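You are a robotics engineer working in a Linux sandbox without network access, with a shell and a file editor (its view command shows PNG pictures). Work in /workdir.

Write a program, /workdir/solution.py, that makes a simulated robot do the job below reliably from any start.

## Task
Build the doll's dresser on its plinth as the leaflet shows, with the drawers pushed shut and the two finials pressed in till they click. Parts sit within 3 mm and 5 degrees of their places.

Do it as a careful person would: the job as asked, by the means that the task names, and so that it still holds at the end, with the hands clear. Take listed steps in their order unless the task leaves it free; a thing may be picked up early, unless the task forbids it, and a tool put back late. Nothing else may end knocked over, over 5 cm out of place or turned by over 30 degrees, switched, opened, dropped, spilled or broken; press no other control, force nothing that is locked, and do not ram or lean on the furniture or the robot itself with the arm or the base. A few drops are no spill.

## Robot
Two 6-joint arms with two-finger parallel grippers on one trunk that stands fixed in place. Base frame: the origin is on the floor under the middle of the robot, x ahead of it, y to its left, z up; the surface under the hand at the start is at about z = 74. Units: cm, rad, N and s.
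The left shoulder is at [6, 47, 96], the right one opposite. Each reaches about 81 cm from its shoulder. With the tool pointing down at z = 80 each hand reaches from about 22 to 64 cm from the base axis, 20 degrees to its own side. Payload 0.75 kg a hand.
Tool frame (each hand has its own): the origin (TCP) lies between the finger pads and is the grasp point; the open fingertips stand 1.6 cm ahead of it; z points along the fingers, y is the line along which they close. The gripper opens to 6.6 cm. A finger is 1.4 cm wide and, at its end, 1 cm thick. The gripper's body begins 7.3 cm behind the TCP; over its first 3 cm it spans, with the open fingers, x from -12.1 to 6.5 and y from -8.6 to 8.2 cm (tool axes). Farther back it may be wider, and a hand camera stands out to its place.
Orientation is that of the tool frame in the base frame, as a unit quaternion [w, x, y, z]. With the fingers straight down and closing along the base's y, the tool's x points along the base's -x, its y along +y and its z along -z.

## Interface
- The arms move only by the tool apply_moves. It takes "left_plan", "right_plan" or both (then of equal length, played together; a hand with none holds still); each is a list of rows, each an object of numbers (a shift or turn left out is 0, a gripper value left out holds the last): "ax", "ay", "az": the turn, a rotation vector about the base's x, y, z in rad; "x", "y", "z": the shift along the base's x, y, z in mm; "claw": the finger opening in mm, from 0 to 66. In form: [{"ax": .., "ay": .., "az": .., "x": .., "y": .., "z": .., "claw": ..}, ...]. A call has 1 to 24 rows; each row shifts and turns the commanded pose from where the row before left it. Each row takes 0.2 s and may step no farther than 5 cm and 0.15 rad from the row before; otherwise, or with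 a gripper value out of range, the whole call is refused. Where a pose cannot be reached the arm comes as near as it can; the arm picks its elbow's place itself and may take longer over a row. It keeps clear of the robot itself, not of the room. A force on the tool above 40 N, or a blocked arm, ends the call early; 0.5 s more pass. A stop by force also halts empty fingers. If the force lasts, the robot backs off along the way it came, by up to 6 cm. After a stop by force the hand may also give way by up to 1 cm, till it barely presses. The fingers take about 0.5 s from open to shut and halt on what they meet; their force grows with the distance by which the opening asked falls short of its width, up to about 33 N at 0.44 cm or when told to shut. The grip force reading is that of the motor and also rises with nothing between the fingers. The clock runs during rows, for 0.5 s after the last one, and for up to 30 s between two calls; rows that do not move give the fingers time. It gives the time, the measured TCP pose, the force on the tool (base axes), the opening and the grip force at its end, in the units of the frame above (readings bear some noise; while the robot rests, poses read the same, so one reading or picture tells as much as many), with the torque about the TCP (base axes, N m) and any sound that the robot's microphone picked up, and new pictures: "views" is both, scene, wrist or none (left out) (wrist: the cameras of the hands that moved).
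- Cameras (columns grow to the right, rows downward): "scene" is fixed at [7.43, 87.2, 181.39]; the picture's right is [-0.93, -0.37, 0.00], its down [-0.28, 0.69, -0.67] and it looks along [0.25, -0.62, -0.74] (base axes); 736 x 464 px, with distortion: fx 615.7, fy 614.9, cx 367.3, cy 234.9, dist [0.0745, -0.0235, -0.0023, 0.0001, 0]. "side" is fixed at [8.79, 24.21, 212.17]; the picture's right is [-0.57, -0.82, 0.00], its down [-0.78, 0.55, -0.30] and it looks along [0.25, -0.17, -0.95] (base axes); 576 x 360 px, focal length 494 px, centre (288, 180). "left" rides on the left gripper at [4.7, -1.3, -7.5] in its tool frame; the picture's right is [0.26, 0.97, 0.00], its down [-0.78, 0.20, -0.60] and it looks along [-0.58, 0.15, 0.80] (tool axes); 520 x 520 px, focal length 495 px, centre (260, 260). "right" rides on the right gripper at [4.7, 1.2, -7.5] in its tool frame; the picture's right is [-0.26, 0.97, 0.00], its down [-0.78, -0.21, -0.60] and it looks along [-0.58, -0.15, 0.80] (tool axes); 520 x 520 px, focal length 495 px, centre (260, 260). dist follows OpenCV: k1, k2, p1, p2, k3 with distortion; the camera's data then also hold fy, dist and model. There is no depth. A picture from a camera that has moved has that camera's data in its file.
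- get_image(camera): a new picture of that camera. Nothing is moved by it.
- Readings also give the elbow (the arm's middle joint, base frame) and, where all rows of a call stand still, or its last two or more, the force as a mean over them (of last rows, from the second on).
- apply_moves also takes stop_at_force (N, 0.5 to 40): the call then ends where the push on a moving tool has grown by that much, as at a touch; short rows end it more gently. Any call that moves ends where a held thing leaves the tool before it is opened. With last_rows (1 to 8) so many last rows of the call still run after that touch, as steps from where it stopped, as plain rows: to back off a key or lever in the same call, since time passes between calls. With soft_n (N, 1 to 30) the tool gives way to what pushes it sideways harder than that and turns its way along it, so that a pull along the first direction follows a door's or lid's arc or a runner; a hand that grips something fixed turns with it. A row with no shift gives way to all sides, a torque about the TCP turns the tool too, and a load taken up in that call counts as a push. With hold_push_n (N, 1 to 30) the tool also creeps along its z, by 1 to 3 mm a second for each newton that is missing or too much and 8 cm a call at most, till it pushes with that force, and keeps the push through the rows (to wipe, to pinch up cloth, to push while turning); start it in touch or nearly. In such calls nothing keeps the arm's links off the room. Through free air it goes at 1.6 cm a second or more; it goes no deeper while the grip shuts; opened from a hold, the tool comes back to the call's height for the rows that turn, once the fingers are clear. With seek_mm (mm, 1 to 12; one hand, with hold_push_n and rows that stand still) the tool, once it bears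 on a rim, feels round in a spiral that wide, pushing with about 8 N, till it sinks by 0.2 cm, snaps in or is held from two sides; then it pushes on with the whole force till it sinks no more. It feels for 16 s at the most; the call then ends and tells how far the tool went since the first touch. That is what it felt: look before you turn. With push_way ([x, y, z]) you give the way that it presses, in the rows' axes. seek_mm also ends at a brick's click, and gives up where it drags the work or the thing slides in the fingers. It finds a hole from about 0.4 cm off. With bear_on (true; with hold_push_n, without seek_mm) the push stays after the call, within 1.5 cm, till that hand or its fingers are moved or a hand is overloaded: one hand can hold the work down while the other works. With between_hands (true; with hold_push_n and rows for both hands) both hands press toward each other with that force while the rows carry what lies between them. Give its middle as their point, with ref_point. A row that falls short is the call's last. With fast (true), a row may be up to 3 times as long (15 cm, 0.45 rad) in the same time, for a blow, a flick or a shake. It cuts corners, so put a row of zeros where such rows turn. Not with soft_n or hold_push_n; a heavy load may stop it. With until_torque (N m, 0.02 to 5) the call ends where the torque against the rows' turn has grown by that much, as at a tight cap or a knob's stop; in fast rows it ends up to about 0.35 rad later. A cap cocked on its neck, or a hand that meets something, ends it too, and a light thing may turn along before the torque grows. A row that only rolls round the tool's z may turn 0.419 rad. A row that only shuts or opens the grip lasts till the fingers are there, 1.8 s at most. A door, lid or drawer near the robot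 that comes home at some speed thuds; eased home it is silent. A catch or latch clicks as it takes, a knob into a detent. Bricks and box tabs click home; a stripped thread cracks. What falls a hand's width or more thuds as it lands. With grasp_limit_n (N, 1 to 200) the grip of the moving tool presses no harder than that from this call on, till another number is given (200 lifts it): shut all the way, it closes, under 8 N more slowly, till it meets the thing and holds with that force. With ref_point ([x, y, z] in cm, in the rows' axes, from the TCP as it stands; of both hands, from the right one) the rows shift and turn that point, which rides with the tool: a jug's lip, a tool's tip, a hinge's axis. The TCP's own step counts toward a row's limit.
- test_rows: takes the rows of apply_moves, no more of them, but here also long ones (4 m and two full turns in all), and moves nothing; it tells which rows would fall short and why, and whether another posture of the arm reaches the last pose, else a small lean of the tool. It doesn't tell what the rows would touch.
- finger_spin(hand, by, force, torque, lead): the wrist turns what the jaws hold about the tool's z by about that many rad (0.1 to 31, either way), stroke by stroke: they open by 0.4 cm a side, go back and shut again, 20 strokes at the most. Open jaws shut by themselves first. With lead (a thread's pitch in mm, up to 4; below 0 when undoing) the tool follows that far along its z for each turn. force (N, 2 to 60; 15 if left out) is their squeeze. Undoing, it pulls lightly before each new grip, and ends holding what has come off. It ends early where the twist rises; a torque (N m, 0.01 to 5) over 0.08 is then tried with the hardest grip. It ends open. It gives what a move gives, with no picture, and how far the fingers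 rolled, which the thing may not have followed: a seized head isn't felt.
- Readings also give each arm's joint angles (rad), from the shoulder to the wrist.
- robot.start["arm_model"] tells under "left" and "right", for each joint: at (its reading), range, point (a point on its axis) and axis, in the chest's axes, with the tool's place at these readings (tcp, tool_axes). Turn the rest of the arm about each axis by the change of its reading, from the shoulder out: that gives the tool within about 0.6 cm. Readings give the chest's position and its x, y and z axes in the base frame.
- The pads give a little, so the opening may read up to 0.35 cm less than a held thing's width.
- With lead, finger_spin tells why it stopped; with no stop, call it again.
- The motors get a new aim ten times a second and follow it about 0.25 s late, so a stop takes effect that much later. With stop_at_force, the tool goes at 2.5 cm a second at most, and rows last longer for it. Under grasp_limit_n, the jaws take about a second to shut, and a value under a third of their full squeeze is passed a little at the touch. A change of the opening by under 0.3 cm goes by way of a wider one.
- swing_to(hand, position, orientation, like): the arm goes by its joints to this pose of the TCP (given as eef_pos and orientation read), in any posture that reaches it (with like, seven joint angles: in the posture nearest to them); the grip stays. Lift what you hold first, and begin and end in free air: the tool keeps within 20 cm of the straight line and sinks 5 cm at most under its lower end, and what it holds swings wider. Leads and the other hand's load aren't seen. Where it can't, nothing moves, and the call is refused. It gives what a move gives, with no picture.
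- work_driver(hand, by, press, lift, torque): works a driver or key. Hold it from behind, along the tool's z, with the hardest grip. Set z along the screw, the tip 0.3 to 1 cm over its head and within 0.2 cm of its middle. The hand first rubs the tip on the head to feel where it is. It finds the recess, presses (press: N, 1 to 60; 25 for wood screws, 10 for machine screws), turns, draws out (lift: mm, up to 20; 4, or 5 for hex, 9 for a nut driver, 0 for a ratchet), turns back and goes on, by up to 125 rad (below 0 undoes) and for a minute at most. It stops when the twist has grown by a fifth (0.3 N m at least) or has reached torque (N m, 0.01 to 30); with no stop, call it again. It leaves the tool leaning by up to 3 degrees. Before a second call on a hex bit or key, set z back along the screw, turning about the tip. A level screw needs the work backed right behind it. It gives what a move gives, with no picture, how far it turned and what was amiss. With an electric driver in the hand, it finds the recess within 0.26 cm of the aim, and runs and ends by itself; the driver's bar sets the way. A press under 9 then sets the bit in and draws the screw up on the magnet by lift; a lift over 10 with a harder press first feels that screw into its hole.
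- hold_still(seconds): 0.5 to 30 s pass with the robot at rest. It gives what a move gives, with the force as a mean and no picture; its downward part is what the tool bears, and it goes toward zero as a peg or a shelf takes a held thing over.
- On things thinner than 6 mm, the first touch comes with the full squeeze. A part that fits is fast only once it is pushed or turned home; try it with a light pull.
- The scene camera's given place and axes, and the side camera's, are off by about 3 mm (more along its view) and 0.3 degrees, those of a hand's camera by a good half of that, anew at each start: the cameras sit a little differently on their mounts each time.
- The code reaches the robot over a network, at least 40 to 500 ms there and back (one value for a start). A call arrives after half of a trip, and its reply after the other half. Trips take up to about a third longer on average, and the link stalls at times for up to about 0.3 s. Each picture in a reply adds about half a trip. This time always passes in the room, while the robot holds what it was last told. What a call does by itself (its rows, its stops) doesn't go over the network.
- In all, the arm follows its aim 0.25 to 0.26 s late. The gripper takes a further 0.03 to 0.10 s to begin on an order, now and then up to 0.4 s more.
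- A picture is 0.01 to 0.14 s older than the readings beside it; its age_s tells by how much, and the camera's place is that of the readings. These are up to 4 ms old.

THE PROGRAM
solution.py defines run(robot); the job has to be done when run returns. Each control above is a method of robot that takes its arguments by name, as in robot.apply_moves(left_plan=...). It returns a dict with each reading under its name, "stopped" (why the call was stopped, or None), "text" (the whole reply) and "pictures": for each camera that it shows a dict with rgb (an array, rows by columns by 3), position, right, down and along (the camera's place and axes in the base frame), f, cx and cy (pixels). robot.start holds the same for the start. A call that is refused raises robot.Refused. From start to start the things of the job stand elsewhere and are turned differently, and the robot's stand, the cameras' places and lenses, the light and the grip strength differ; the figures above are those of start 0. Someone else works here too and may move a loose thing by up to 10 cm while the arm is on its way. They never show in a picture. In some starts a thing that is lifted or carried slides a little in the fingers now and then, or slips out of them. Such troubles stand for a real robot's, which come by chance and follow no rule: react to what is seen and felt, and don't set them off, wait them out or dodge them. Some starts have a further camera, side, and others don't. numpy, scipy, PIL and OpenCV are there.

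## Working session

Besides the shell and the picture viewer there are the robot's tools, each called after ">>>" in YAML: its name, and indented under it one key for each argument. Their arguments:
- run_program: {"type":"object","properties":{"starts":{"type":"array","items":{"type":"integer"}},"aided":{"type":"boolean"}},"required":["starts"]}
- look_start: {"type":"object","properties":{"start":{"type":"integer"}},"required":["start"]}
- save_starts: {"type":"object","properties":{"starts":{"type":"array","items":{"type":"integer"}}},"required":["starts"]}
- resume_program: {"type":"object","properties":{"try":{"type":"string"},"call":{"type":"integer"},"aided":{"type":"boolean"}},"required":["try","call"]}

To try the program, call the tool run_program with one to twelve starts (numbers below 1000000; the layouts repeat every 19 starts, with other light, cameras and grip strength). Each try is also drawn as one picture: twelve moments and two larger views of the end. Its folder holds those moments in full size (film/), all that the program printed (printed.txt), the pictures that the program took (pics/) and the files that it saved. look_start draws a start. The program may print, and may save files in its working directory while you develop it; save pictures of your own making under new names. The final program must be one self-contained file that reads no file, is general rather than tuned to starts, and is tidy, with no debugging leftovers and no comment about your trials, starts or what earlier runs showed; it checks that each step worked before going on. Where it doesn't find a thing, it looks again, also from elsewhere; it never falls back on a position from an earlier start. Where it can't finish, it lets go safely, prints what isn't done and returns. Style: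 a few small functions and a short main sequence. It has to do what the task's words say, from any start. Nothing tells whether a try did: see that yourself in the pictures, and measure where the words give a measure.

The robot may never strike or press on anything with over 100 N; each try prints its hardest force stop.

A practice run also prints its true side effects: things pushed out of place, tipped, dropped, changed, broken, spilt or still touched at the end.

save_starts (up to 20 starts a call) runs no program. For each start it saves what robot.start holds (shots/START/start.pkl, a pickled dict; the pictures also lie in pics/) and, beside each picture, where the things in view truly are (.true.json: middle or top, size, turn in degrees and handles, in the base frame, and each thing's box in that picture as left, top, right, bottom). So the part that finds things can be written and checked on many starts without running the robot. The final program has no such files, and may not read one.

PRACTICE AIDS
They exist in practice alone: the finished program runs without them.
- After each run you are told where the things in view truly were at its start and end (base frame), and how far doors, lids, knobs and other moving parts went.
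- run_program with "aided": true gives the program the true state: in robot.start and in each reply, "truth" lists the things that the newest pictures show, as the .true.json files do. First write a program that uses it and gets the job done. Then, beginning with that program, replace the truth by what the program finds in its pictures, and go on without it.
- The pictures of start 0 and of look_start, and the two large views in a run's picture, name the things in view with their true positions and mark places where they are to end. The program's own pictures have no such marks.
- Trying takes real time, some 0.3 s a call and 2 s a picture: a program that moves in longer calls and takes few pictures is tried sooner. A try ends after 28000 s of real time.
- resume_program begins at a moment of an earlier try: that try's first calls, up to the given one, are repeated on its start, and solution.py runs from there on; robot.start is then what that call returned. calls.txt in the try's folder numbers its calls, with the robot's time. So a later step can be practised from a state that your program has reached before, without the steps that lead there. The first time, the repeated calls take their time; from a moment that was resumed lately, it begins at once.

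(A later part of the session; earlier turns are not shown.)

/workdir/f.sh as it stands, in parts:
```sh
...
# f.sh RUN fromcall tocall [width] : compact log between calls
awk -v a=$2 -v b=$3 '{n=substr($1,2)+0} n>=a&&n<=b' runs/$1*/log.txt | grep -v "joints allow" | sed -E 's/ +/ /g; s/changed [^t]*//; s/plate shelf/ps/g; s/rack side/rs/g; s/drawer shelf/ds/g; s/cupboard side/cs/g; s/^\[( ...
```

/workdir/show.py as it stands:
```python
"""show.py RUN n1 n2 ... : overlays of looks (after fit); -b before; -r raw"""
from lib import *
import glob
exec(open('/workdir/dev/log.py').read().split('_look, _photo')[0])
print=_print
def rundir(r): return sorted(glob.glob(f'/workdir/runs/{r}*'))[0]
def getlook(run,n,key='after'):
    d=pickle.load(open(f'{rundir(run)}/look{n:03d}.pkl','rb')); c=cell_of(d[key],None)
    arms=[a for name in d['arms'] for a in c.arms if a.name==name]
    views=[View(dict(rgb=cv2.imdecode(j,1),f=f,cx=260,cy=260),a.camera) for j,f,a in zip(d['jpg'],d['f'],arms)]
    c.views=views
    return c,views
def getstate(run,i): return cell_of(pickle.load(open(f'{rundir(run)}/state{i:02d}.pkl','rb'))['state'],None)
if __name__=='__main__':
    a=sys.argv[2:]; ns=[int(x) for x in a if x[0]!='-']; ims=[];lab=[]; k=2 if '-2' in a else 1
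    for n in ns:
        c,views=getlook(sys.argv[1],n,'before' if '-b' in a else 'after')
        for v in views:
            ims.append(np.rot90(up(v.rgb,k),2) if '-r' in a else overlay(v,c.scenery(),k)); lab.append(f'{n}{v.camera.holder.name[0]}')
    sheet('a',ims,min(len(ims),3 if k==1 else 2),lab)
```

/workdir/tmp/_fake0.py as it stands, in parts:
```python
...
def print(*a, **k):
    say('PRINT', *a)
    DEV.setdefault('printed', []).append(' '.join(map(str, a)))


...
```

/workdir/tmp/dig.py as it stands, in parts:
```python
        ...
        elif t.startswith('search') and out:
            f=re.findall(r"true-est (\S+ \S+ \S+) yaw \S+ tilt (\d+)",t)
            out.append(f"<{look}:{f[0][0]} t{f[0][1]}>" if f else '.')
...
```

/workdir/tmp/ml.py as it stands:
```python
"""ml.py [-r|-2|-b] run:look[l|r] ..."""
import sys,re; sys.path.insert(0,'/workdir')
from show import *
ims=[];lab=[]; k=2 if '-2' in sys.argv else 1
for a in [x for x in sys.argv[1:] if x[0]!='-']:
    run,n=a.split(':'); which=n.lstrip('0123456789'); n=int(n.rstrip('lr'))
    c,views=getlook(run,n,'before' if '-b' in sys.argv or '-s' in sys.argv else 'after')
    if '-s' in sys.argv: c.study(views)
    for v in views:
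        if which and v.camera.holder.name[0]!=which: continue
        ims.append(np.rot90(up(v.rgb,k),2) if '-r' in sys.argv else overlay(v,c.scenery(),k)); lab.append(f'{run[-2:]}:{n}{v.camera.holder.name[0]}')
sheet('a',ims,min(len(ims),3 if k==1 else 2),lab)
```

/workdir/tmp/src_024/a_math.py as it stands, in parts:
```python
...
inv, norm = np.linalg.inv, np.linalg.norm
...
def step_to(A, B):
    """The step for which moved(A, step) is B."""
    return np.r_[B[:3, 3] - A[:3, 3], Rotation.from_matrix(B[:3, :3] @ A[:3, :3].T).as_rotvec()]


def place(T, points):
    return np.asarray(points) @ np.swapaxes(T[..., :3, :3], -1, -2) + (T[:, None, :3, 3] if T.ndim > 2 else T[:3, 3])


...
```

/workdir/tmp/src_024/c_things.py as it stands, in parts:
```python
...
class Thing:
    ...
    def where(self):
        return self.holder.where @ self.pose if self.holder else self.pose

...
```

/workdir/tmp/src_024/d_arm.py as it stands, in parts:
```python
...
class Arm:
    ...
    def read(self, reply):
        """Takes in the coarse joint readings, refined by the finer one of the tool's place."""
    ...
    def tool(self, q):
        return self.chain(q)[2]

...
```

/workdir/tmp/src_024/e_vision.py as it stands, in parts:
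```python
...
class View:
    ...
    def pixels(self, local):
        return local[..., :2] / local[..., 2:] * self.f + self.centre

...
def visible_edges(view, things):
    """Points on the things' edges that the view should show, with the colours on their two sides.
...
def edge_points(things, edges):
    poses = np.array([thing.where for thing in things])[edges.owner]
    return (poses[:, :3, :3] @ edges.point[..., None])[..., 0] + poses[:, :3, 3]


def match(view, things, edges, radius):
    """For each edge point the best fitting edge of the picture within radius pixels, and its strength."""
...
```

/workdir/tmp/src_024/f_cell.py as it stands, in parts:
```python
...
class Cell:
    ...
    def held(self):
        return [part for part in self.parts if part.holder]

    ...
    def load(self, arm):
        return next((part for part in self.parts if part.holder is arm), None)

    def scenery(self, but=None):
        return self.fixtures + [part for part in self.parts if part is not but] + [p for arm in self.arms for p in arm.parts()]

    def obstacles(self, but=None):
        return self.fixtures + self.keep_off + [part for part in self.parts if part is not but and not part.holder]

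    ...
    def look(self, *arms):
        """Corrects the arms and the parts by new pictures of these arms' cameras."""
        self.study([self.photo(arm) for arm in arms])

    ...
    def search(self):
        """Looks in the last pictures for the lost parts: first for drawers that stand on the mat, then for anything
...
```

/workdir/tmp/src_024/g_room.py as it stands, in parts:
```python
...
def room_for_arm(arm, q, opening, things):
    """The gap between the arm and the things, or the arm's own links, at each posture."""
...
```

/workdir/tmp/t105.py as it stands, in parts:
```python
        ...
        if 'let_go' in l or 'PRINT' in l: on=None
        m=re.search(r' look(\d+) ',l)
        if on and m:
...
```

View /workdir/runs/024_start98/film.png

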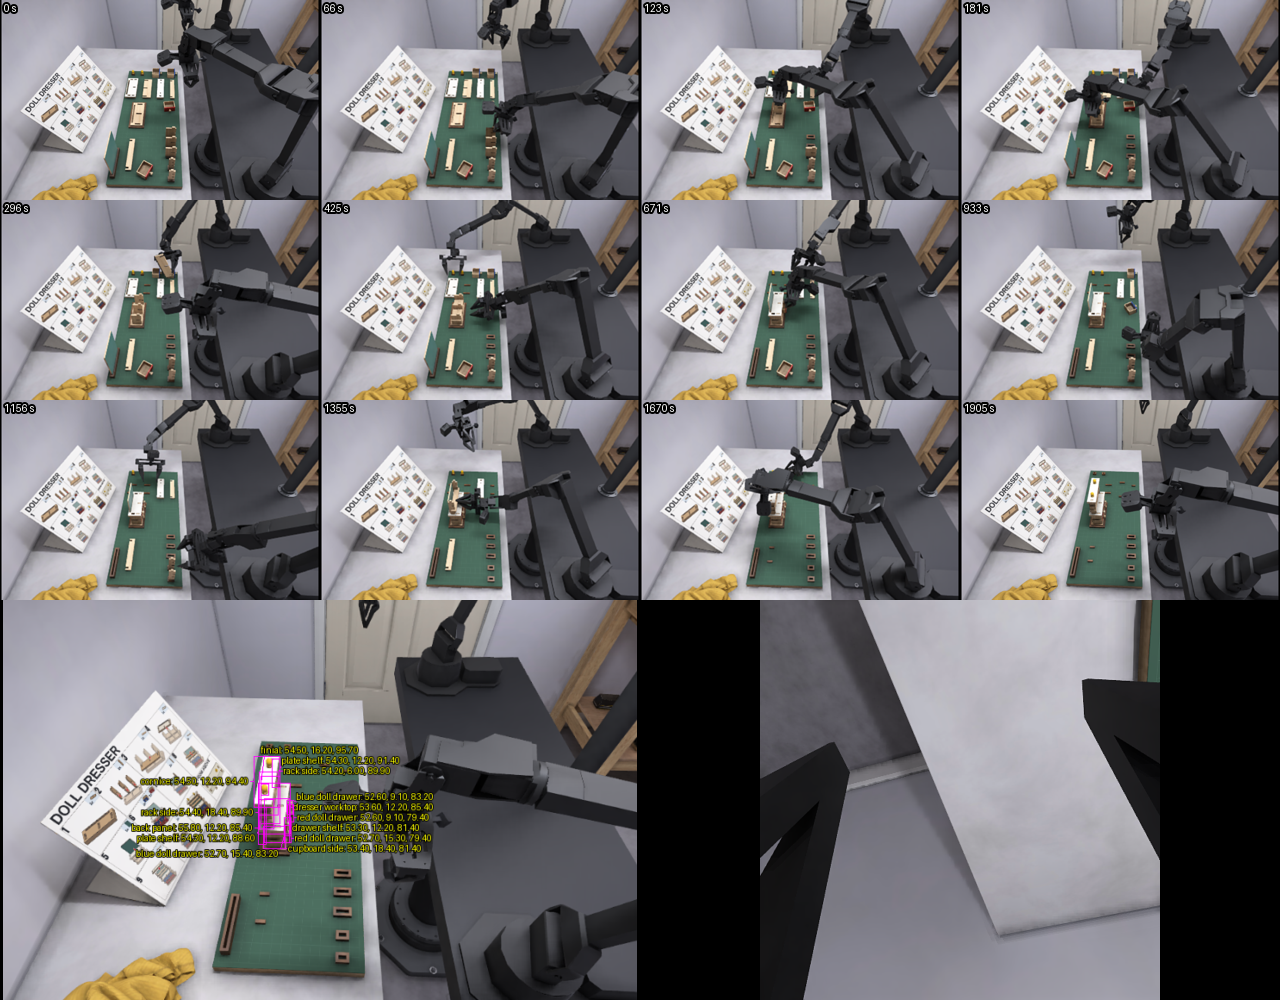

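```bash
cd /workdir && cat > tmp/t109.py <<'EOF'
import sys,pickle,glob
for r in sys.argv[1:]:
    last={}
    for f in sorted(glob.glob(f'runs/{r}/look*.pkl')):
        d=pickle.load(open(f,'rb'))
        for t in d['truth']:
            if t['name'] in ('cupboard side','cornice','finial') :
                key=(t['name'],round(t['centre'][1]/3),round(t['centre'][0]/4),round(t['centre'][2]/2))
                c=tuple(t['centre'])
                if key in last and max(abs(a-b) for a,b in zip(c,last[key]))>.15: print(r,f[-7:-4],d['calls'],t['name'],last[key],c)
                last[key]=c
EOF
python3 tmp/t109.py 024_start98 | head -30
```

```text
024_start98 007 30 cupboard side (53.7, 6.4, 81.9) (53.6, 6.3, 81.4)
024_start98 011 51 cupboard side (53.6, 12.5, 81.8) (53.7, 12.5, 81.4)
024_start98 015 72 cupboard side (53.9, 18.6, 82.2) (53.7, 18.6, 81.7)
024_start98 016 78 cupboard side (53.7, 18.6, 81.7) (53.6, 18.7, 81.4)
024_start98 040 225 cupboard side (53.7, 6.3, 81.4) (53.7, 6.1, 81.4)
024_start98 040 225 cupboard side (53.6, 12.5, 81.4) (53.7, 12.3, 81.4)
024_start98 040 225 cupboard side (53.6, 18.7, 81.4) (53.7, 18.5, 81.4)
024_start98 041 228 cupboard side (53.7, 6.1, 81.4) (53.7, 6.3, 81.4)
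024_start98 041 228 cupboard side (53.7, 12.3, 81.4) (53.6, 12.5, 81.4)
024_start98 041 228 cupboard side (53.7, 18.5, 81.4) (53.6, 18.7, 81.4)
024_start98 112 654 cornice (54.9, 12.5, 94.6) (54.9, 12.5, 94.4)
024_start98 114 664 cupboard side (53.7, 6.3, 81.4) (53.2, 6.0, 81.4)
024_start98 114 664 cupboard side (53.7, 12.5, 81.4) (53.3, 12.2, 81.4)
024_start98 114 664 cupboard side (53.7, 18.7, 81.4) (53.4, 18.4, 81.4)
024_start98 114 664 cornice (54.9, 12.5, 94.4) (54.5, 12.2, 94.4)
```

```bash
cd /workdir && awk '{n=substr($1,2)+0} n>=654&&n<=700' runs/024_start98/log.txt | cut -c1-230 | head -40; sed -n '655,668p' runs/024_start98/calls.txt | cut -c1-200
```

```text
[654 1631s]  look112 l +0.1 +0.6 +0.3|+0.1 -0.1 -0.0 r +0.2 -0.2 -0.3|-0.0 +0.1 -0.0 all 902/975
[654 1631s]      cornice 410/430 togo 0.14 off +0.5 -0.8 +1.3|-0.1 -0.2 +0.0 changed -0.2 -0.5 +0.4|+0.2 -0.2 -0.1 true-est +0.5 +0.8 -1.3 yaw 0 tilt 0
[654 1631s]         mate plate shelf [ 0.8   0.   12.15] 55/71 off -3.1 +0.2 -0.7|+0.5 -1.0 -0.2 true-est +3.1 -1.2 +0.2 yaw 0 tilt 0
[654 1631s] === STEP 15 finial
[654 1631s] take finial at [  0.5  -30.8    1.84] right w1.4 at [0.  0.  0.1] z[ 0.87 -0.   -0.5 ] cam[-0.5  0.  -0.9]
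[656 1666s]  look113 r -0.5 +0.7 -1.5|+0.1 +0.7 +0.1 all 60/65
[656 1666s]      finial 45/49 at [  0.52 -30.8    1.85] [0.1 0.  0. ] changed +0.2 -0.0 +0.1|+0.1 +0.0 +0.0 true-est -0.2 +0.0 -0.5 yaw 0 tilt 0
[657 1670s]        r move +17.9 -2.3 -8.3 miss +0.1 -0.1 -0.1|-0.2 -0.4 +0.3 F [-5.1, -4.5, 5.8] open 2.4/0.1 
[658 1672s]        r move +12.9 +0.1 -7.4 miss -0.6 +0.5 -0.5|+0.1 -0.3 -0.2 F [-6.4, -5.0, 4.3] open 2.4/0.0 
[660 1676s]        r move +0.0 -0.0 +32.6 miss -2.3 +0.5 -1.7|+0.1 -0.0 -0.3 F [4.1, 4.9, -7.6] open 1.29/31.9 
[660 1676s] lay_down [-17.   -7.    0.7] [[0.0, -0.5, -0.9], [0.0, 0.9, -0.5], [1.0, 0.0, 0.0]]
[664 1719s]  look114 r +3.5 +0.4 +0.7|-0.1 -0.7 +0.6 all 68/71
[664 1719s]      finial 68/71 at [-16.28  -6.71   4.3 ] [ 23.  -87.4  24.7] changed +2.1 +0.0 +1.2|-0.2 -1.5 +0.2 true-est -5.2 -2.9 -4.0 yaw 210 tilt 91
[665 1722s]        r move -7.3 -3.0 -31.1 miss -0.3 +1.1 +0.1|+0.1 -0.1 -0.3 F [0.5, 2.1, 1.6] open 1.29/32.1 
[666 1723s]        r move +0.3 -1.1 -6.6 miss +0.2 +2.3 +6.1|+0.4 -0.3 +0.1 F [-2.4, -1.8, 8.4] open 1.29/32.2 
[666 1723s] let_go 
[668 1727s]        r move -5.4 -3.2 +10.2 miss +0.3 +0.9 -1.1|-0.0 -0.0 -0.3 F [5.3, 12.2, -5.0] open 2.38/0.0 
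[669 1729s]        r move -10.4 -6.1 +19.6 miss -0.2 +0.9 -1.6|-0.1 -0.1 -0.2 F [6.3, 12.4, -4.5] open 2.38/0.1 
[669 1729s] take finial at [-16.97  -6.76   0.7 ] left w1.4 at [0. 0. 0.] z[-0.99  0.   -0.1 ] cam[-0.1  0.   1. ]
[674 1776s]  look115 l +4.3 +0.6 -0.6|-0.2 -0.6 +0.2 all 248/271
[674 1776s]      finial 78/82 at [-16.88  -7.     0.71] [ 23.3 -87.8  23.3] changed +0.9 -2.4 +0.1|+0.0 -0.0 -0.2 true-est -5.2 -2.0 -0.1 yaw 209 tilt 90
[675 1780s]        l move -0.4 -3.0 -19.1 miss +1.3 -1.9 +1.8|-0.4 -0.4 -0.0 F [0.4, -0.8, 2.9] open 2.38/0.1 
[676 1782s]        l move -1.3 +1.9 -1.8 miss -1.7 +1.2 -1.2|+0.1 +0.3 -0.1 F [-0.6, -1.4, 2.7] open 2.38/0.0 
[677 1784s]        l move +1.7 -1.2 +1.2 miss +1.6 -1.7 +1.6|-0.5 -0.5 +0.1 F [1.2, -0.8, 3.6] open 2.38/0.0 
[678 1786s]        l move -1.6 +1.7 -1.6 miss -1.3 +1.2 -1.3|+0.3 +0.4 -0.2 F [0.6, 1.2, 3.3] open 2.38/0.1 
[679 1788s]        l move +2.7 -0.4 -13.6 miss -1.1 +2.1 -1.1|+0.7 +0.4 +0.1 F [1.9, -4.0, 5.6] open 2.31/0.0 
[681 1793s]        l move +0.0 +0.0 +35.0 miss -0.1 -0.9 +0.0|+0.0 +0.1 -0.2 F [0.1, -1.1, -5.7] open 1.28/32.0 
[681 1793s] fit_in finial to [ 0.8   4.   19.16]
[687 1815s]  look116 l +1.7 +1.0 +5.7|-0.6 -0.3 +0.3 r -4.5 +1.8 -3.6|-0.2 +0.7 +1.2 all 381/494
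[687 1815s]      finial 47/49 togo 2.64 off +2.1 +2.7 +26.0|-0.5 -0.5 +0.5 changed -0.0 -0.1 -0.2|+0.0 +0.5 -0.1 true-est -3.1 -2.7 -6.6 yaw -8 tilt 1
[687 1815s] pass_gate 0.85
[688 1821s]        l move -2.5 -2.5 -14.3 miss +0.9 +0.2 +2.4|+0.2 -0.4 +0.2 F [1.0, -1.0, 5.0] open 1.28/31.6 
[689 1823s]        l move -0.9 -0.2 -2.4 miss -0.3 -0.2 -1.4|+0.0 +0.3 -0.2 F [-0.9, 1.8, 1.8] open 1.28/32.2 
[690 1825s]    !! apply_moves None ['heard: snap'] 
[690 1825s]        l move +0.3 +0.2 -7.1 miss +0.4 +0.7 +3.3|+0.3 -0.3 +0.2 F [-2.9, 2.7, 5.1] open 1.28/32.1 
[690 1825s] let_go 
[692 1828s]        l move -11.9 -0.0 +1.4 miss +0.5 +0.2 -1.1|+0.4 -0.0 +0.2 F [7.1, -7.2, -5.9] open 2.39/0.1 
[693 1830s]        l move -22.9 -0.1 +2.6 miss +0.1 +0.7 -0.1|+0.3 +0.0 +0.1 F [6.4, -6.3, -6.1] open 2.39/0.1 
[693 1830s] seat 
[695 1830s]  look117 l -0.9 +0.9 -4.6|+0.6 +0.7 +0.3 r +1.7 -0.4 -0.4|+0.1 +0.3 +0.0 all 829/977
655 1666.5 s apply_moves
656 1666.6 s get_image
657 1669.5 s apply_moves
658 1671.5 s apply_moves
659 1673.1 s apply_moves
660 1676.3 s apply_moves
661 1709.4 s apply_moves
662 1714.2 s apply_moves
663 1718.8 s apply_moves
664 1718.9 s get_image
665 1721.5 s apply_moves
666 1723.1 s apply_moves
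667 1724.7 s apply_moves
668 1726.7 s apply_moves
```

```bash
cd /workdir && cat > tmp/t110.py <<'EOF'
import sys,time,os,re; sys.path.insert(0,'/workdir')
from show import *
r=sys.argv[1]; n=int(sys.argv[2])
M=pickle.load(open(f'runs/{r}/moves.pkl','rb'))
idx=[i for i,m in enumerate(M) if m[0]=='look']
c,views=getlook(r,n,'after')
for m in M[idx[n-1]+1:idx[n]]:
    _,name,start,path,order,reading,error,force,trim,phase,F=m
    arm=c.arms[name=='right']; 
    q=np.vstack([start,path]); T=arm.tool(q)
    print(name,phase,len(path),'from',T[0,:3,3].round(1),'to',T[-1,:3,3].round(1),'z',T[-1,:3,2].round(2),'F',F,'miss',step_to(T[-1],arm.tool(reading+error[:6]))[:3].round(2))
    for t in c.obstacles():
        g=room_for_arm(arm,q,1.3,[t]); own=room_for_arm(arm,q,1.3,[])
        if (g<np.minimum(own,1.5)-1e-6).any(): print('    ',t.name,t.where[:3,3].round(1),g.round(1)[::max(1,len(g)//25)])
EOF
python3 tmp/t110.py 024_start98 113; ls runs/024_start98/film runs/024_start98/pics | head -30
```

```text
right take 8 from [ -3.4 -30.6   4. ] to [ -1.6 -30.8   3.2] z [ 0.87  0.   -0.5 ] F [-5.1, -4.5, 5.8] miss [ 0.01 -0.01 -0.01]
     mat [0. 0. 0.] [2.1 2.  1.8 1.4 1.2 1.1 0.9 0.8 0.7]
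     finial [  0.5 -30.8   1.9] [1.7 1.5 1.  0.6 0.4 0.3 0.1 0.  0.1]
right take 6 from [ -1.6 -30.8   3.1] to [ -0.3 -30.8   2.4] z [ 0.87  0.   -0.5 ] F [-6.4, -5.0, 4.3] miss [-0.06  0.05 -0.05]
     mat [0. 0. 0.] [ 0.7  0.6  0.5  0.3  0.1  0.  -0.1]
     finial [  0.5 -30.8   1.9] [0. 0. 0. 0. 0. 0. 0.]
right None 12 from [ -0.4 -30.8   2.3] to [ -0.4 -30.8   5.6] z [ 0.87 -0.   -0.5 ] F [4.1, 4.9, -7.6] miss [-0.23  0.05 -0.17]
     mat [0. 0. 0.] [-0.1  0.   0.2  0.4  0.7  1.1  1.5  1.9  2.3  2.6  2.8  3.   3. ]
     finial [  0.5 -30.8   1.9] [0.  0.  0.  0.  0.  0.  0.  0.  0.1 0.3 0.6 0.8 0.9]
right travel 61 from [ -0.6 -30.8   5.4] to [-17.5  -7.3   5.1] z [ 0.43  0.25 -0.87] F [-5.2, -11.4, 2.1] miss [0.14 0.12 0.01]
     finial [  0.5 -30.8   1.9] [0.7 0.8 0.9 1.  1.1 1.2 1.6 2.  2.6 3.  3.  3.  3.  3.  3.  3.  3.  3.  3.  3.  3.  3.  3.  3.  3.  3.  3.  3.  3.  3.  3. ]
runs/024_start98/film:
00_0s.png
01_66s.png
02_123s.png
03_181s.png
04_296s.png
05_425s.png
06_671s.png
07_933s.png
08_1156s.png
09_1355s.png
10_1670s.png
11_1905s.png

runs/024_start98/pics:
000_left.json
000_left.png
000_right.json
000_right.png
000_scene.json
000_scene.png
000_side.json
000_side.png
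001_scene.json
001_scene.png
005_left.json
005_left.png
009_right.json
009_right.png
012_left.json
```

```bash
cd /workdir && awk '/=== STEP 15/{f=1} f' runs/024_start110/log.txt | grep -v " move " | sed -E 's/ +/ /g; s/changed [^t]*//' | cut -c1-170 | head -90
```

```text
[694 1774s] === STEP 15 finial
[694 1774s] take finial at [ 0.5 -30.8 1.84] right w1.4 at [0. 0. 0.1] z[ 0.87 -0. -0.5 ] cam[-0.5 0. -0.9]
[696 1810s] look127 r +2.6 -1.2 +0.1|+0.1 +0.3 -0.1 all 62/64
[696 1810s] finial 42/44 at [ 0.54 -30.8 1.86] [0.1 0. 0. ] true-est -0.4 -0.0 -0.6 yaw 0 tilt 0
[700 1821s] lay_down [-17. -7. 0.7] [[0.0, -0.5, -0.9], [0.0, 0.9, -0.5], [1.0, 0.0, 0.0]]
[704 1864s] look128 r -2.4 +0.2 -0.2|+0.1 +0.4 -0.2 all 63/68
[704 1864s] finial 63/68 at [-17.1 -7.02 4.26] [ 23.5 -86.5 22.9] true-est -1.0 -1.8 -4.6 yaw 210 tilt 90
[706 1868s] let_go 
[709 1874s] take finial at [-16.91 -6.69 0.7 ] left w1.4 at [0. 0. 0.] z[-0.99 0. -0.1 ] cam[-0.1 0. 1. ]
[714 1920s] look129 l +0.4 +2.1 -2.1|+0.4 -0.2 -0.1 all 196/238
[714 1920s] finial 65/79 at [-17.1 -6.75 0.71] [ 23.3 -87.9 23.3] true-est -0.0 -0.5 -0.1 yaw 210 tilt 90
[718 1931s] fit_in finial to [ 0.8 4. 19.16]
[724 1955s] look130 l -0.7 +1.6 +2.0|-0.1 +0.1 +0.2 r -4.4 +1.1 -5.4|-0.8 -0.4 +0.0 all 386/474
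[724 1955s] finial 44/44 togo 2.61 off +0.3 +3.6 +25.7|-0.1 +0.2 +0.2 true-est +2.7 -0.6 -1.3 yaw 17 tilt 0
[724 1955s] pass_gate 0.85
[730 1966s] look131 l -0.2 +0.2 +0.3|+0.0 +0.1 +0.0 r +0.5 -0.2 -0.1|+0.0 -0.1 -0.0 all 396/473
[730 1966s] finial 34/38 togo 0.98 off -0.3 +0.1 +9.4|+0.2 -0.6 -0.1 true-est +2.3 -0.1 -2.0 yaw 16 tilt 1
[730 1966s] mate plate shelf [ 0.8 0. 14.95] 23/42 off +1.6 +0.1 +0.2|+0.6 +0.4 -0.1 true-est -1.6 -1.1 -0.7 yaw 0 tilt 0
[733 1970s] look132 l -0.3 -0.2 +0.1|+0.0 +0.1 -0.0 r -0.2 +0.2 -0.0|+0.0 -0.0 -0.0 all 392/465
[733 1970s] finial 38/40 togo 1.27 off -1.0 +0.4 +12.4|-0.0 +0.1 -0.1 true-est +3.0 -0.4 -2.0 yaw 16 tilt 1
[739 1982s] look133 l -0.1 +0.1 +0.1|+0.0 +0.1 +0.1 r +0.2 -0.1 -0.1|+0.0 +0.1 +0.0 all 392/479
[739 1982s] finial 31/39 togo 0.98 off +1.2 +0.3 +9.6|-0.2 -0.6 +0.0 true-est +2.8 -0.3 -2.2 yaw 17 tilt 2
[742 1985s] look134 l -0.1 +0.0 +0.0|+0.0 +0.0 -0.0 r -0.1 -0.0 -0.1|+0.0 -0.0 -0.0 all 405/490 MISSED plate shelf 29/84
[742 1985s] finial 44/44 togo 1.45 off -0.0 +0.3 +14.3|-0.1 +0.2 +0.1 true-est +3.0 -0.3 -1.9 yaw 17 tilt 1
[749 1999s] look135 l +0.1 +0.2 +0.2|+0.1 -0.0 +0.1 r +0.1 -0.1 -0.2|-0.0 +0.0 +0.0 all 378/461
[749 1999s] finial 33/40 togo 0.96 off +1.7 +0.1 +9.5|+0.1 -0.8 +0.0 true-est +3.3 -1.1 -2.1 yaw 16 tilt 2
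[749 1999s] mate plate shelf [ 0.8 0. 14.95] 26/44 off +1.6 -0.0 +0.2|+0.4 +0.4 +0.0 true-est -1.6 -1.0 -0.7 yaw 0 tilt 1
[752 2003s] look136 l -0.1 +0.1 +0.1|-0.0 +0.0 +0.0 r -0.2 -0.0 -0.1|+0.0 +0.0 +0.0 all 374/459
[752 2003s] finial 40/42 togo 1.39 off +1.3 +0.2 +13.8|-0.4 +0.2 +0.1 true-est +2.7 -1.2 -1.4 yaw 16 tilt 1
[757 2014s] look137 l -0.1 -0.2 +0.2|+0.1 -0.0 -0.0 r +0.1 +0.0 +0.4|+0.0 -0.0 -0.0 all 376/451
[757 2014s] finial 33/39 togo 0.98 off +0.8 -0.4 +9.7|-0.1 -0.9 +0.2 true-est +3.2 -0.6 -2.3 yaw 17 tilt 2
[757 2014s] mate plate shelf [ 0.8 0. 14.95] 20/35 off +1.6 -0.0 +0.2|+0.4 +0.5 -0.1 true-est -1.6 -1.0 -0.7 yaw 0 tilt 1
[760 2018s] look138 l -0.1 -0.1 -0.2|+0.0 +0.1 -0.0 r -0.2 +0.1 -0.0|+0.0 +0.0 -0.0 all 407/492 MISSED plate shelf 28/85
[760 2018s] finial 42/44 togo 1.38 off -0.0 -0.1 +13.7|-0.1 +0.1 +0.1 true-est +3.0 -0.9 -2.3 yaw 16 tilt 2
[764 2027s] look139 l +0.0 +0.1 +0.4|+0.0 -0.0 +0.0 r +0.1 -0.0 +0.1|+0.0 -0.0 -0.0 all 390/477
[764 2027s] finial 34/40 togo 1.00 off +1.0 -1.0 +9.9|+0.3 -1.1 +0.0 true-est +3.0 -1.0 -2.5 yaw 16 tilt 3
[767 2030s] look140 l -0.2 -0.0 -0.1|-0.0 +0.1 +0.0 r -0.1 +0.0 -0.0|+0.0 +0.0 -0.0 all 394/471
[767 2030s] finial 40/42 togo 1.27 off +0.8 -0.6 +12.6|-0.3 +0.5 +0.3 true-est +3.2 -0.4 -2.2 yaw 17 tilt 1
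[772 2041s] look141 l +0.0 +0.1 +0.2|+0.1 -0.0 +0.1 r +0.1 -0.1 -0.1|-0.0 +0.0 +0.0 all 399/467
[772 2041s] finial 37/40 togo 1.00 off -0.1 -1.0 +9.8|+0.1 -1.1 +0.0 true-est +3.1 +0.0 -2.4 yaw 16 tilt 3
[775 2044s] look142 l +0.0 -0.1 +0.0|-0.0 +0.0 +0.0 r -0.3 +0.0 -0.3|-0.1 +0.0 +0.0 all 384/450
[775 2044s] finial 41/42 togo 1.34 off -0.4 -0.5 +13.4|-0.2 +0.5 +0.2 true-est +3.4 -0.5 -2.0 yaw 16 tilt 2
[783 2060s] look143 l -0.0 +0.2 -0.2|+0.1 +0.0 +0.1 r +0.2 -0.2 +0.0|-0.0 -0.1 -0.0 all 392/471
[783 2060s] finial 37/41 togo 1.00 off +1.7 +1.4 +9.8|-0.1 -0.8 +0.2 true-est +3.3 -1.4 -2.4 yaw 16 tilt 3
[783 2060s] mate cornice [ 0.8 0. 17.9] 169/171 off +0.9 -1.4 +0.1|-0.3 +0.2 -0.2 true-est +1.1 -0.6 -0.1 yaw 0 tilt 0
[786 2064s] look144 l -0.1 -0.1 -0.0|-0.0 +0.0 +0.0 r -0.2 +0.0 -0.0|-0.0 +0.0 -0.0 all 411/476
[786 2064s] finial 43/43 togo 1.42 off +0.5 -1.0 +14.2|-0.3 -0.1 -0.3 true-est +3.5 -1.0 -1.8 yaw 16 tilt 2
[786 2064s] MISHAP in pass_gate the finial does not go in
[786 2064s] MISHAP in fit_in the finial does not go in
[786 2064s] PRINT Trying again: the finial does not go in.
[786 2064s] recover 
[788 2073s] study_hold 
[792 2082s] look145 l +0.6 -0.2 +0.3|-0.0 -0.2 -0.1 r -0.0 -0.2 +1.3|+0.1 +0.2 -0.1 all 441/519
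[792 2082s] finial 46/50 at [ 0.86 3.89 24.36] [-1.4 -1.2 -0.1] true-est +3.4 -0.9 -2.6 yaw 16 tilt 3
[792 2082s] fit_in finial to [ 0.8 4. 19.16]
[797 2109s] look146 l -0.0 +0.3 -0.4|+0.0 +0.1 +0.0 r +0.2 +0.1 -2.2|-0.2 -0.1 -0.2 all 335/419
[797 2109s] finial 43/44 togo 1.98 off +0.0 -0.5 +19.8|-0.3 +0.2 +0.2 true-est +4.0 -0.5 -3.4 yaw 16 tilt 1
[797 2109s] pass_gate 0.85
[805 2126s] look147 l -0.1 +0.1 -0.3|+0.1 +0.0 +0.0 r +0.1 +0.4 -0.3|-0.1 +0.0 +0.0 all 350/442
[805 2126s] finial 32/38 togo 1.02 off +1.2 -1.9 +10.2|-0.0 -0.7 -0.3 true-est +3.8 -1.1 -2.8 yaw 16 tilt 0
[805 2126s] mate cornice [ 0.8 0. 17.9] 192/203 off +1.3 -3.6 +0.0|-0.1 +0.6 -0.3 true-est +1.7 -0.4 -0.0 yaw 0 tilt 1
[805 2126s] mate plate shelf [ 0.8 0. 14.95] 14/32 off +1.6 -0.0 +0.2|+0.6 +0.5 -0.2 true-est -0.6 -3.0 -0.7 yaw 0 tilt 1
[808 2132s] look148 l -0.0 -0.1 +0.0|-0.0 +0.0 +0.0 r -0.2 +0.1 -0.2|-0.0 -0.0 +0.0 all 338/418
[808 2132s] finial 36/44 togo 1.45 off +0.4 -1.6 +14.5|-0.1 +0.3 -0.2 true-est +3.6 -0.4 -2.1 yaw 16 tilt 1
[813 2143s] look149 l -0.1 +0.0 +0.2|+0.0 -0.0 +0.0 r +0.1 -0.2 +0.2|+0.0 +0.1 -0.0 all 325/396
[813 2143s] finial 36/41 togo 1.04 off +1.0 -0.8 +10.2|+0.1 -0.8 +0.2 true-est +4.0 -1.2 -2.8 yaw 16 tilt 1
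[816 2147s] look150 l -0.1 +0.1 -0.1|+0.0 +0.0 +0.0 r -0.1 -0.1 -0.0|-0.0 -0.0 -0.0 all 320/406
[816 2147s] finial 34/43 togo 1.34 off +0.1 -1.9 +13.3|-0.3 +0.5 -0.2 true-est +3.9 -1.1 -2.9 yaw 16 tilt 1
[820 2153s] look151 l -0.1 -0.1 +0.1|+0.0 -0.0 -0.0 r +0.1 +0.2 +0.4|+0.1 -0.0 +0.0 all 342/413
[820 2153s] finial 35/41 togo 1.04 off +0.6 -2.0 +10.1|-0.1 -0.7 -0.2 true-est +4.4 -1.0 -2.7 yaw 16 tilt 1
[820 2153s] mate cornice [ 0.8 0. 17.9] 188/199 off +0.9 -1.6 -0.0|-0.3 +0.5 -0.4 true-est +1.1 -0.4 +0.0 yaw 0 tilt 1
[823 2158s] look152 l +0.0 -0.2 +0.1|+0.0 +0.0 -0.0 r -0.1 +0.1 -0.1|-0.0 -0.0 +0.0 all 329/411
[823 2158s] finial 39/44 togo 1.37 off +0.2 -0.7 +13.6|-0.1 +0.5 +0.0 true-est +3.8 -0.3 -2.2 yaw 16 tilt 1
[827 2166s] look153 l -0.1 +0.1 +0.1|+0.0 -0.0 +0.0 r +0.1 -0.0 -0.2|-0.0 +0.0 +0.0 all 339/413
[827 2166s] finial 33/40 togo 1.01 off +1.4 -0.1 +10.0|+0.2 -1.0 +0.3 true-est +3.6 -0.9 -2.6 yaw 16 tilt 1
[830 2170s] look154 l +0.1 +0.0 +0.1|-0.0 -0.0 +0.0 r -0.1 -0.0 -0.2|-0.0 -0.0 -0.0 all 329/400
[830 2170s] finial 37/41 togo 1.30 off +0.6 +0.2 +13.0|-0.2 +0.5 +0.4 true-est +4.4 -0.2 -2.6 yaw 16 tilt 1
[835 2180s] look155 l -0.1 -0.0 -0.2|+0.1 +0.0 +0.0 r +0.1 -0.1 +0.1|+0.0 -0.0 -0.0 all 341/418
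[835 2180s] finial 34/40 togo 1.03 off +0.2 -0.3 +10.0|+0.0 -0.8 +0.3 true-est +3.8 -0.7 -2.6 yaw 16 tilt 1
[838 2186s] look156 l +0.1 -0.1 +0.2|-0.0 -0.0 -0.0 r -0.2 +0.0 -0.2|-0.0 +0.0 -0.0 all 332/409
[838 2186s] finial 38/41 togo 1.36 off +0.0 -1.3 +13.6|+0.1 +0.7 +0.1 true-est +4.0 -0.7 -2.2 yaw 16 tilt 1
[843 2194s] look157 l -0.1 +0.3 -0.1|-0.0 +0.0 +0.1 r +0.1 -0.1 +0.1|-0.0 +0.0 -0.0 all 341/431
[843 2194s] finial 35/39 togo 1.00 off +0.8 -2.5 +9.9|-0.2 -0.9 -0.4 true-est +3.2 -0.5 -2.5 yaw 15 tilt 2
[843 2194s] mate cornice [ 0.8 0. 17.9] 187/199 off +0.7 -1.7 -0.0|-0.2 +0.4 -0.2 true-est +1.3 -0.3 +0.0 yaw 0 tilt 0
[846 2199s] look158 l +0.0 -0.3 +0.0|+0.0 +0.0 -0.1 r -0.1 +0.0 -0.1|-0.0 -0.0 -0.0 all 339/416
[846 2199s] finial 41/41 togo 1.52 off +1.4 -2.5 +15.1|-0.3 -0.1 -0.4 true-est +3.6 -0.5 -1.7 yaw 15 tilt 1
[851 2210s] look159 l -0.1 +0.0 +0.1|-0.0 -0.0 +0.0 r +0.0 -0.0 +0.3|+0.1 +0.0 -0.0 all 313/395
[851 2210s] finial 35/40 togo 1.02 off +0.9 -0.7 +10.0|-0.5 -0.8 -0.0 true-est +4.1 -0.3 -2.6 yaw 16 tilt 2
[854 2214s] look160 l -0.0 -0.1 -0.2|-0.0 +0.0 +0.0 r -0.1 +0.1 -0.1|+0.0 -0.0 +0.0 all 358/427
[854 2214s] finial 41/43 togo 1.44 off +0.9 -0.3 +14.4|-0.2 +0.5 +0.1 true-est +4.1 -0.7 -2.0 yaw 16 tilt 1
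```

```bash
cd /workdir && python3 tmp/ml.py 024_start110:130 024_start110:133 024_start110:145; awk '/=== STEP 15/{f=1} f' runs/024_start110/log.txt | grep -v " move " | sed -E 's/ +/ /g; s/changed [^t]*//' | cut -c1-170 | sed -n '91,200p' | grep -v "mate\|look" | tail -n 42
```

```text
[913 2355s] finial 38/43 togo 1.21 off +0.1 -2.8 +11.9|+0.1 +0.4 -0.0 true-est +3.9 -0.2 -2.5 yaw 15 tilt 2
[920 2371s] finial 30/41 togo 1.01 off +2.2 -2.9 +10.1|-0.2 -0.8 +0.1 true-est +3.8 -0.1 -2.7 yaw 15 tilt 3
[923 2376s] finial 41/43 togo 1.32 off +1.7 -1.5 +13.2|-0.1 -0.0 +0.3 true-est +3.3 -0.5 -1.8 yaw 15 tilt 2
[923 2376s] MISHAP in pass_gate the finial does not go in
[923 2376s] MISHAP in fit_in the finial does not go in
[923 2376s] PRINT Trying again: the finial does not go in.
[923 2376s] recover 
[927 2392s] study_hold 
[930 2398s] finial 44/50 at [ 0.92 3.9 24.31] [-0.8 -1.3 0.3] true-est +2.8 -1.0 -2.1 yaw 15 tilt 3
[930 2398s] fit_in finial to [ 0.8 4. 19.16]
[935 2428s] finial 42/42 togo 2.03 off +0.3 +1.1 +20.3|+0.2 -0.8 +0.0 true-est +3.7 -1.1 -2.9 yaw 15 tilt 1
[935 2428s] pass_gate 0.85
[940 2437s] finial 36/42 togo 1.02 off +0.8 -1.5 +10.2|+0.0 -0.6 -0.1 true-est +3.2 -0.5 -2.8 yaw 15 tilt 1
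[943 2441s] finial 39/42 togo 1.18 off +0.3 -0.6 +11.7|+0.1 +0.4 +0.0 true-est +3.7 -1.4 -2.3 yaw 15 tilt 1
[947 2450s] finial 33/40 togo 1.03 off -0.1 -1.7 +10.2|-0.1 -1.0 -0.2 true-est +4.1 -0.3 -2.8 yaw 15 tilt 2
[950 2453s] finial 42/43 togo 1.52 off -0.5 -1.0 +15.2|-0.3 +0.2 +0.0 true-est +3.5 -1.0 -2.8 yaw 15 tilt 1
[956 2464s] finial 37/43 togo 1.01 off +1.0 -1.6 +10.0|-0.3 -0.7 -0.1 true-est +4.0 -0.4 -2.6 yaw 14 tilt 2
[959 2468s] finial 36/42 togo 1.16 off +0.6 -1.0 +11.7|-0.0 +0.2 +0.0 true-est +3.4 -1.0 -2.3 yaw 15 tilt 1
[965 2482s] finial 28/30 togo 0.36 off -2.4 -2.1 +3.9|+0.2 +0.7 -0.2 true-est +4.4 +0.1 -2.5 yaw 14 tilt 1
[966 2485s] !! apply_moves None ['heard: snap'] 
[966 2485s] let_go 
[969 2491s] seat 
[971 2491s] finial 61/62 togo 0.04 off -0.2 -0.7 +1.3|-0.0 +0.1 +0.0 true-est +1.2 -0.3 -0.9 yaw 15 tilt 0
[971 2491s] === STEP 16 finial
[971 2491s] take finial at [ 6. -30.8 1.84] right w1.4 at [0. 0. 0.3] z[ 0.81 0. -0.59] cam[-0.6 0. -0.8]
[974 2503s] finial 52/54 at [ 6.07 -30.8 1.85] [-0. 0.1 -0. ] true-est -51.7 +347.0 +173.5 yaw 15 tilt 0
[978 2514s] fit_in finial to [ 0.8 -4. 19.16]
[983 2527s] finial 53/54 togo 2.05 off -4.6 +6.0 +20.8|+1.1 -1.1 +0.7 true-est +5.6 +73.0 -20.4 yaw 15 tilt 0
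[983 2527s] pass_gate 0.85
[988 2536s] finial 51/52 togo 0.76 off +3.0 +0.3 +7.9|+0.5 -0.8 -0.2 true-est -1.0 +79.7 -7.5 yaw 15 tilt 1
[991 2540s] finial 52/55 togo 0.76 off +2.9 +0.3 +7.7|+0.5 -1.2 -0.1 true-est -0.9 +79.7 -7.3 yaw 15 tilt 0
[994 2544s] finial 56/58 togo 1.54 off +0.1 +0.1 +15.7|+0.3 -0.5 +0.0 true-est +0.9 +78.9 -15.3 yaw 15 tilt 0
[996 2550s] !! apply_moves None ['heard: snap'] 
[996 2550s] let_go 
[999 2557s] seat 
[1001 2557s] finial 72/72 togo 0.03 off +0.2 +0.1 +0.6|-0.0 +0.1 -0.0 true-est +0.8 +78.9 -0.2 yaw 14 tilt 0
[1001 2557s] inspect 
[1001 2557s] view_closely [0. 0. 9.6] 0
[1005 2566s] finial 31/33 togo 0.01 off +0.2 -0.5 +0.2|+0.0 +0.0 -0.0 true-est +0.8 +79.5 +0.2 yaw 14 tilt 0
[1005 2566s] stand_clear 
[1008 2583s] PRINT The dresser is built.
[1008 2583s] real 3680 cpu 586
```

View /workdir/tmp/a.png

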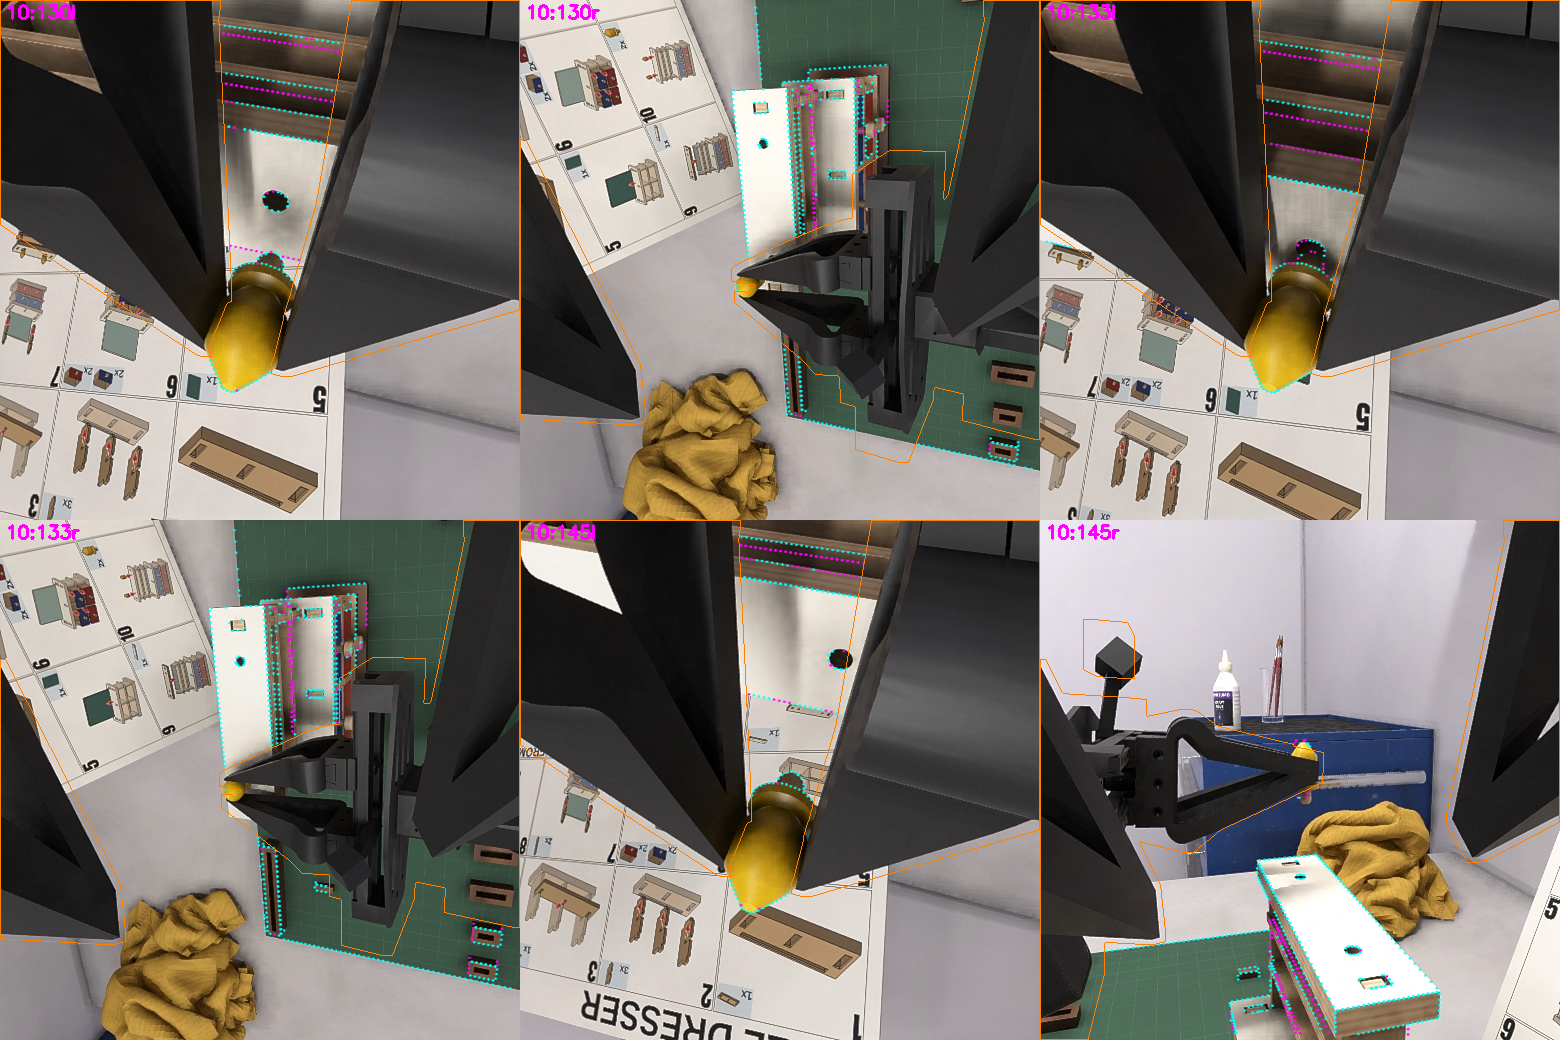

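```bash
cd /workdir && cat > tmp/t111.py <<'EOF'
import sys,time,os,re; sys.path.insert(0,'/workdir')
from show import *
for r in sorted(glob.glob('runs/02[1-9]_*')):
    if not os.path.exists(r+'/log.txt'): continue
    L=open(r+'/log.txt').read().split('\n'); on=None; k=0; first=None
    for l in L:
        if '] fit_in finial' in l: on=l.split('to ')[1]; k=0; first=None
        m=re.search(r' look(\d+) ',l)
        if on and m:
            k+=1
            if first is None: first=int(m.group(1))
        if on and ('let_go' in l or 'PRINT' in l) and first:
            c,views=getlook(r[5:],first,'after'); p=c.held[0]; things=c.scenery(); i=things.index(p); s=''
            for v in views:
                e=visible_edges(v,things); tg,st=match(v,things,e,3); loc=place(inv(v.camera.where),edge_points(things,e)); miss=((tg-v.pixels(loc))*e.normal).sum(1); hit=(abs(miss)<e.slack)&(st>.05)
                if v.camera.holder is not p.holder: s=f"watcher {hit[e.owner==i].sum()}/{(e.owner==i).sum()} at {(v.camera.where[:3,3]-p.where[:3,3]).round(0)}"
            te=[x for x in L if 'finial' in x and 'true-est' in x and L.index(x)>0 and f'look{first} ' in L[L.index(x)-1]]
            te=re.search(r'true-est (\S+ \S+ \S+)',te[0]).group(1) if te else ''
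            print(r[5:],int(r.split('start')[1])%19,'y',on.split()[-2],p.holder.name[0],'z',p.holder.where[:3,2].round(1),'x',p.holder.where[:3,0].round(1),'looks',k,'FAIL' if 'PRINT' in l else '',s,te if '4.' in on and '-4' not in on else '')
            on=None
EOF
python3 tmp/t111.py
```

```text
022_start58 1 y 4. r z [ 0.6  0.5 -0.6] x [-0.5 -0.4 -0.8] looks 2  watcher 6/6 at [-8. 15. 14.] +1.4 -0.3 -0.1
022_start58 1 y -4. r z [ 0.1  0.7 -0.7] x [0.1 0.7 0.7] looks 2  watcher 22/23 at [-12.  12.   8.] 
022_start59 2 y 4. r z [ 0.1  0.7 -0.7] x [0.1 0.7 0.7] looks 2  watcher 17/17 at [-12.  12.   8.] -0.6 -0.5 -0.8
022_start59 2 y -4. r z [ 0.1  0.5 -0.9] x [-0.1 -0.9 -0.5] looks 3  watcher 21/21 at [-9. 16.  5.] 
022_start60 3 y 4. l z [ 1.  -0.  -0.1] x [0.1 0.  1. ] looks 4  watcher 1/2 at [-13. -13.  26.] +1.2 -1.3 -1.9
022_start60 3 y -4. r z [ 0.6  0.5 -0.6] x [-0.5 -0.4 -0.8] looks 2  watcher 13/13 at [-17.  17.   1.] 
022_start61 4 y 4. l z [ 0.8  0.  -0.6] x [-0.6 -0.  -0.8] looks 8  watcher 1/5 at [ -6. -24.  23.] +2.2 +0.1 -0.3
022_start61 4 y -4. r z [ 0.7  0.6 -0.5] x [-0.4 -0.3 -0.9] looks 2  watcher 6/6 at [-27.   7.   3.] 
022_start62 5 y 4. r z [ 0.1  0.7 -0.7] x [0.1 0.7 0.7] looks 2  watcher 18/18 at [-9. 16.  4.] +0.0 -0.3 +0.2
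022_start62 5 y -4. r z [ 0.1  0.5 -0.9] x [-0.2 -0.8 -0.5] looks 2  watcher 12/12 at [-23.   6.   1.] 
022_start64 7 y 4. r z [ 0.4  0.7 -0.6] x [-0.3 -0.5 -0.8] looks 2  watcher 14/14 at [-20.  12.   1.] +0.4 -0.3 -0.2
022_start64 7 y -4. r z [ 0.1  0.7 -0.7] x [0.1 0.7 0.8] looks 2  watcher 23/23 at [-20.  12.   1.] 
022_start66 9 y 4. r z [ 0.1  0.7 -0.7] x [0.1 0.7 0.7] looks 2  watcher 20/20 at [-9. 16.  5.] +0.3 +0.8 -0.1
022_start66 9 y -4. r z [ 0.5  0.2 -0.9] x [-0.8 -0.3 -0.5] looks 4  watcher 14/14 at [-21.  12.   1.] 
022_start72 15 y 4. l z [ 1.   0.  -0.1] x [ 0.1 -0.   1. ] looks 2  watcher 1/1 at [-13. -13.  27.] +1.1 -0.7 -1.1
022_start72 15 y -4. r z [ 0.6  0.5 -0.6] x [-0.4 -0.4 -0.8] looks 2  watcher 15/15 at [-17.  16.   1.] 
022_start75 18 y 4. l z [ 1.  -0.  -0.1] x [0.1 0.  1. ] looks 2  watcher 4/8 at [-13.  -8.  22.] +1.1 +0.2 -0.9
022_start75 18 y -4. r z [ 0.4  0.7 -0.5] x [-0.3 -0.4 -0.9] looks 8  watcher 8/8 at [-14.  14.  10.] 
023_start80 4 y 4. l z [ 0.6 -0.  -0.8] x [-0.8 -0.  -0.6] looks 2  watcher 8/8 at [-23. -13.   8.] +1.3 +1.0 -0.2Traceback (most recent call last):
  File "/workdir/tmp/t111.py", line 13, in <module>
    c,views=getlook(r[5:],first,'after'); p=c.held[0]; things=c.scenery(); i=things.index(p); s=''
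                                            ~~~~~~^^^
IndexError: list index out of range
```

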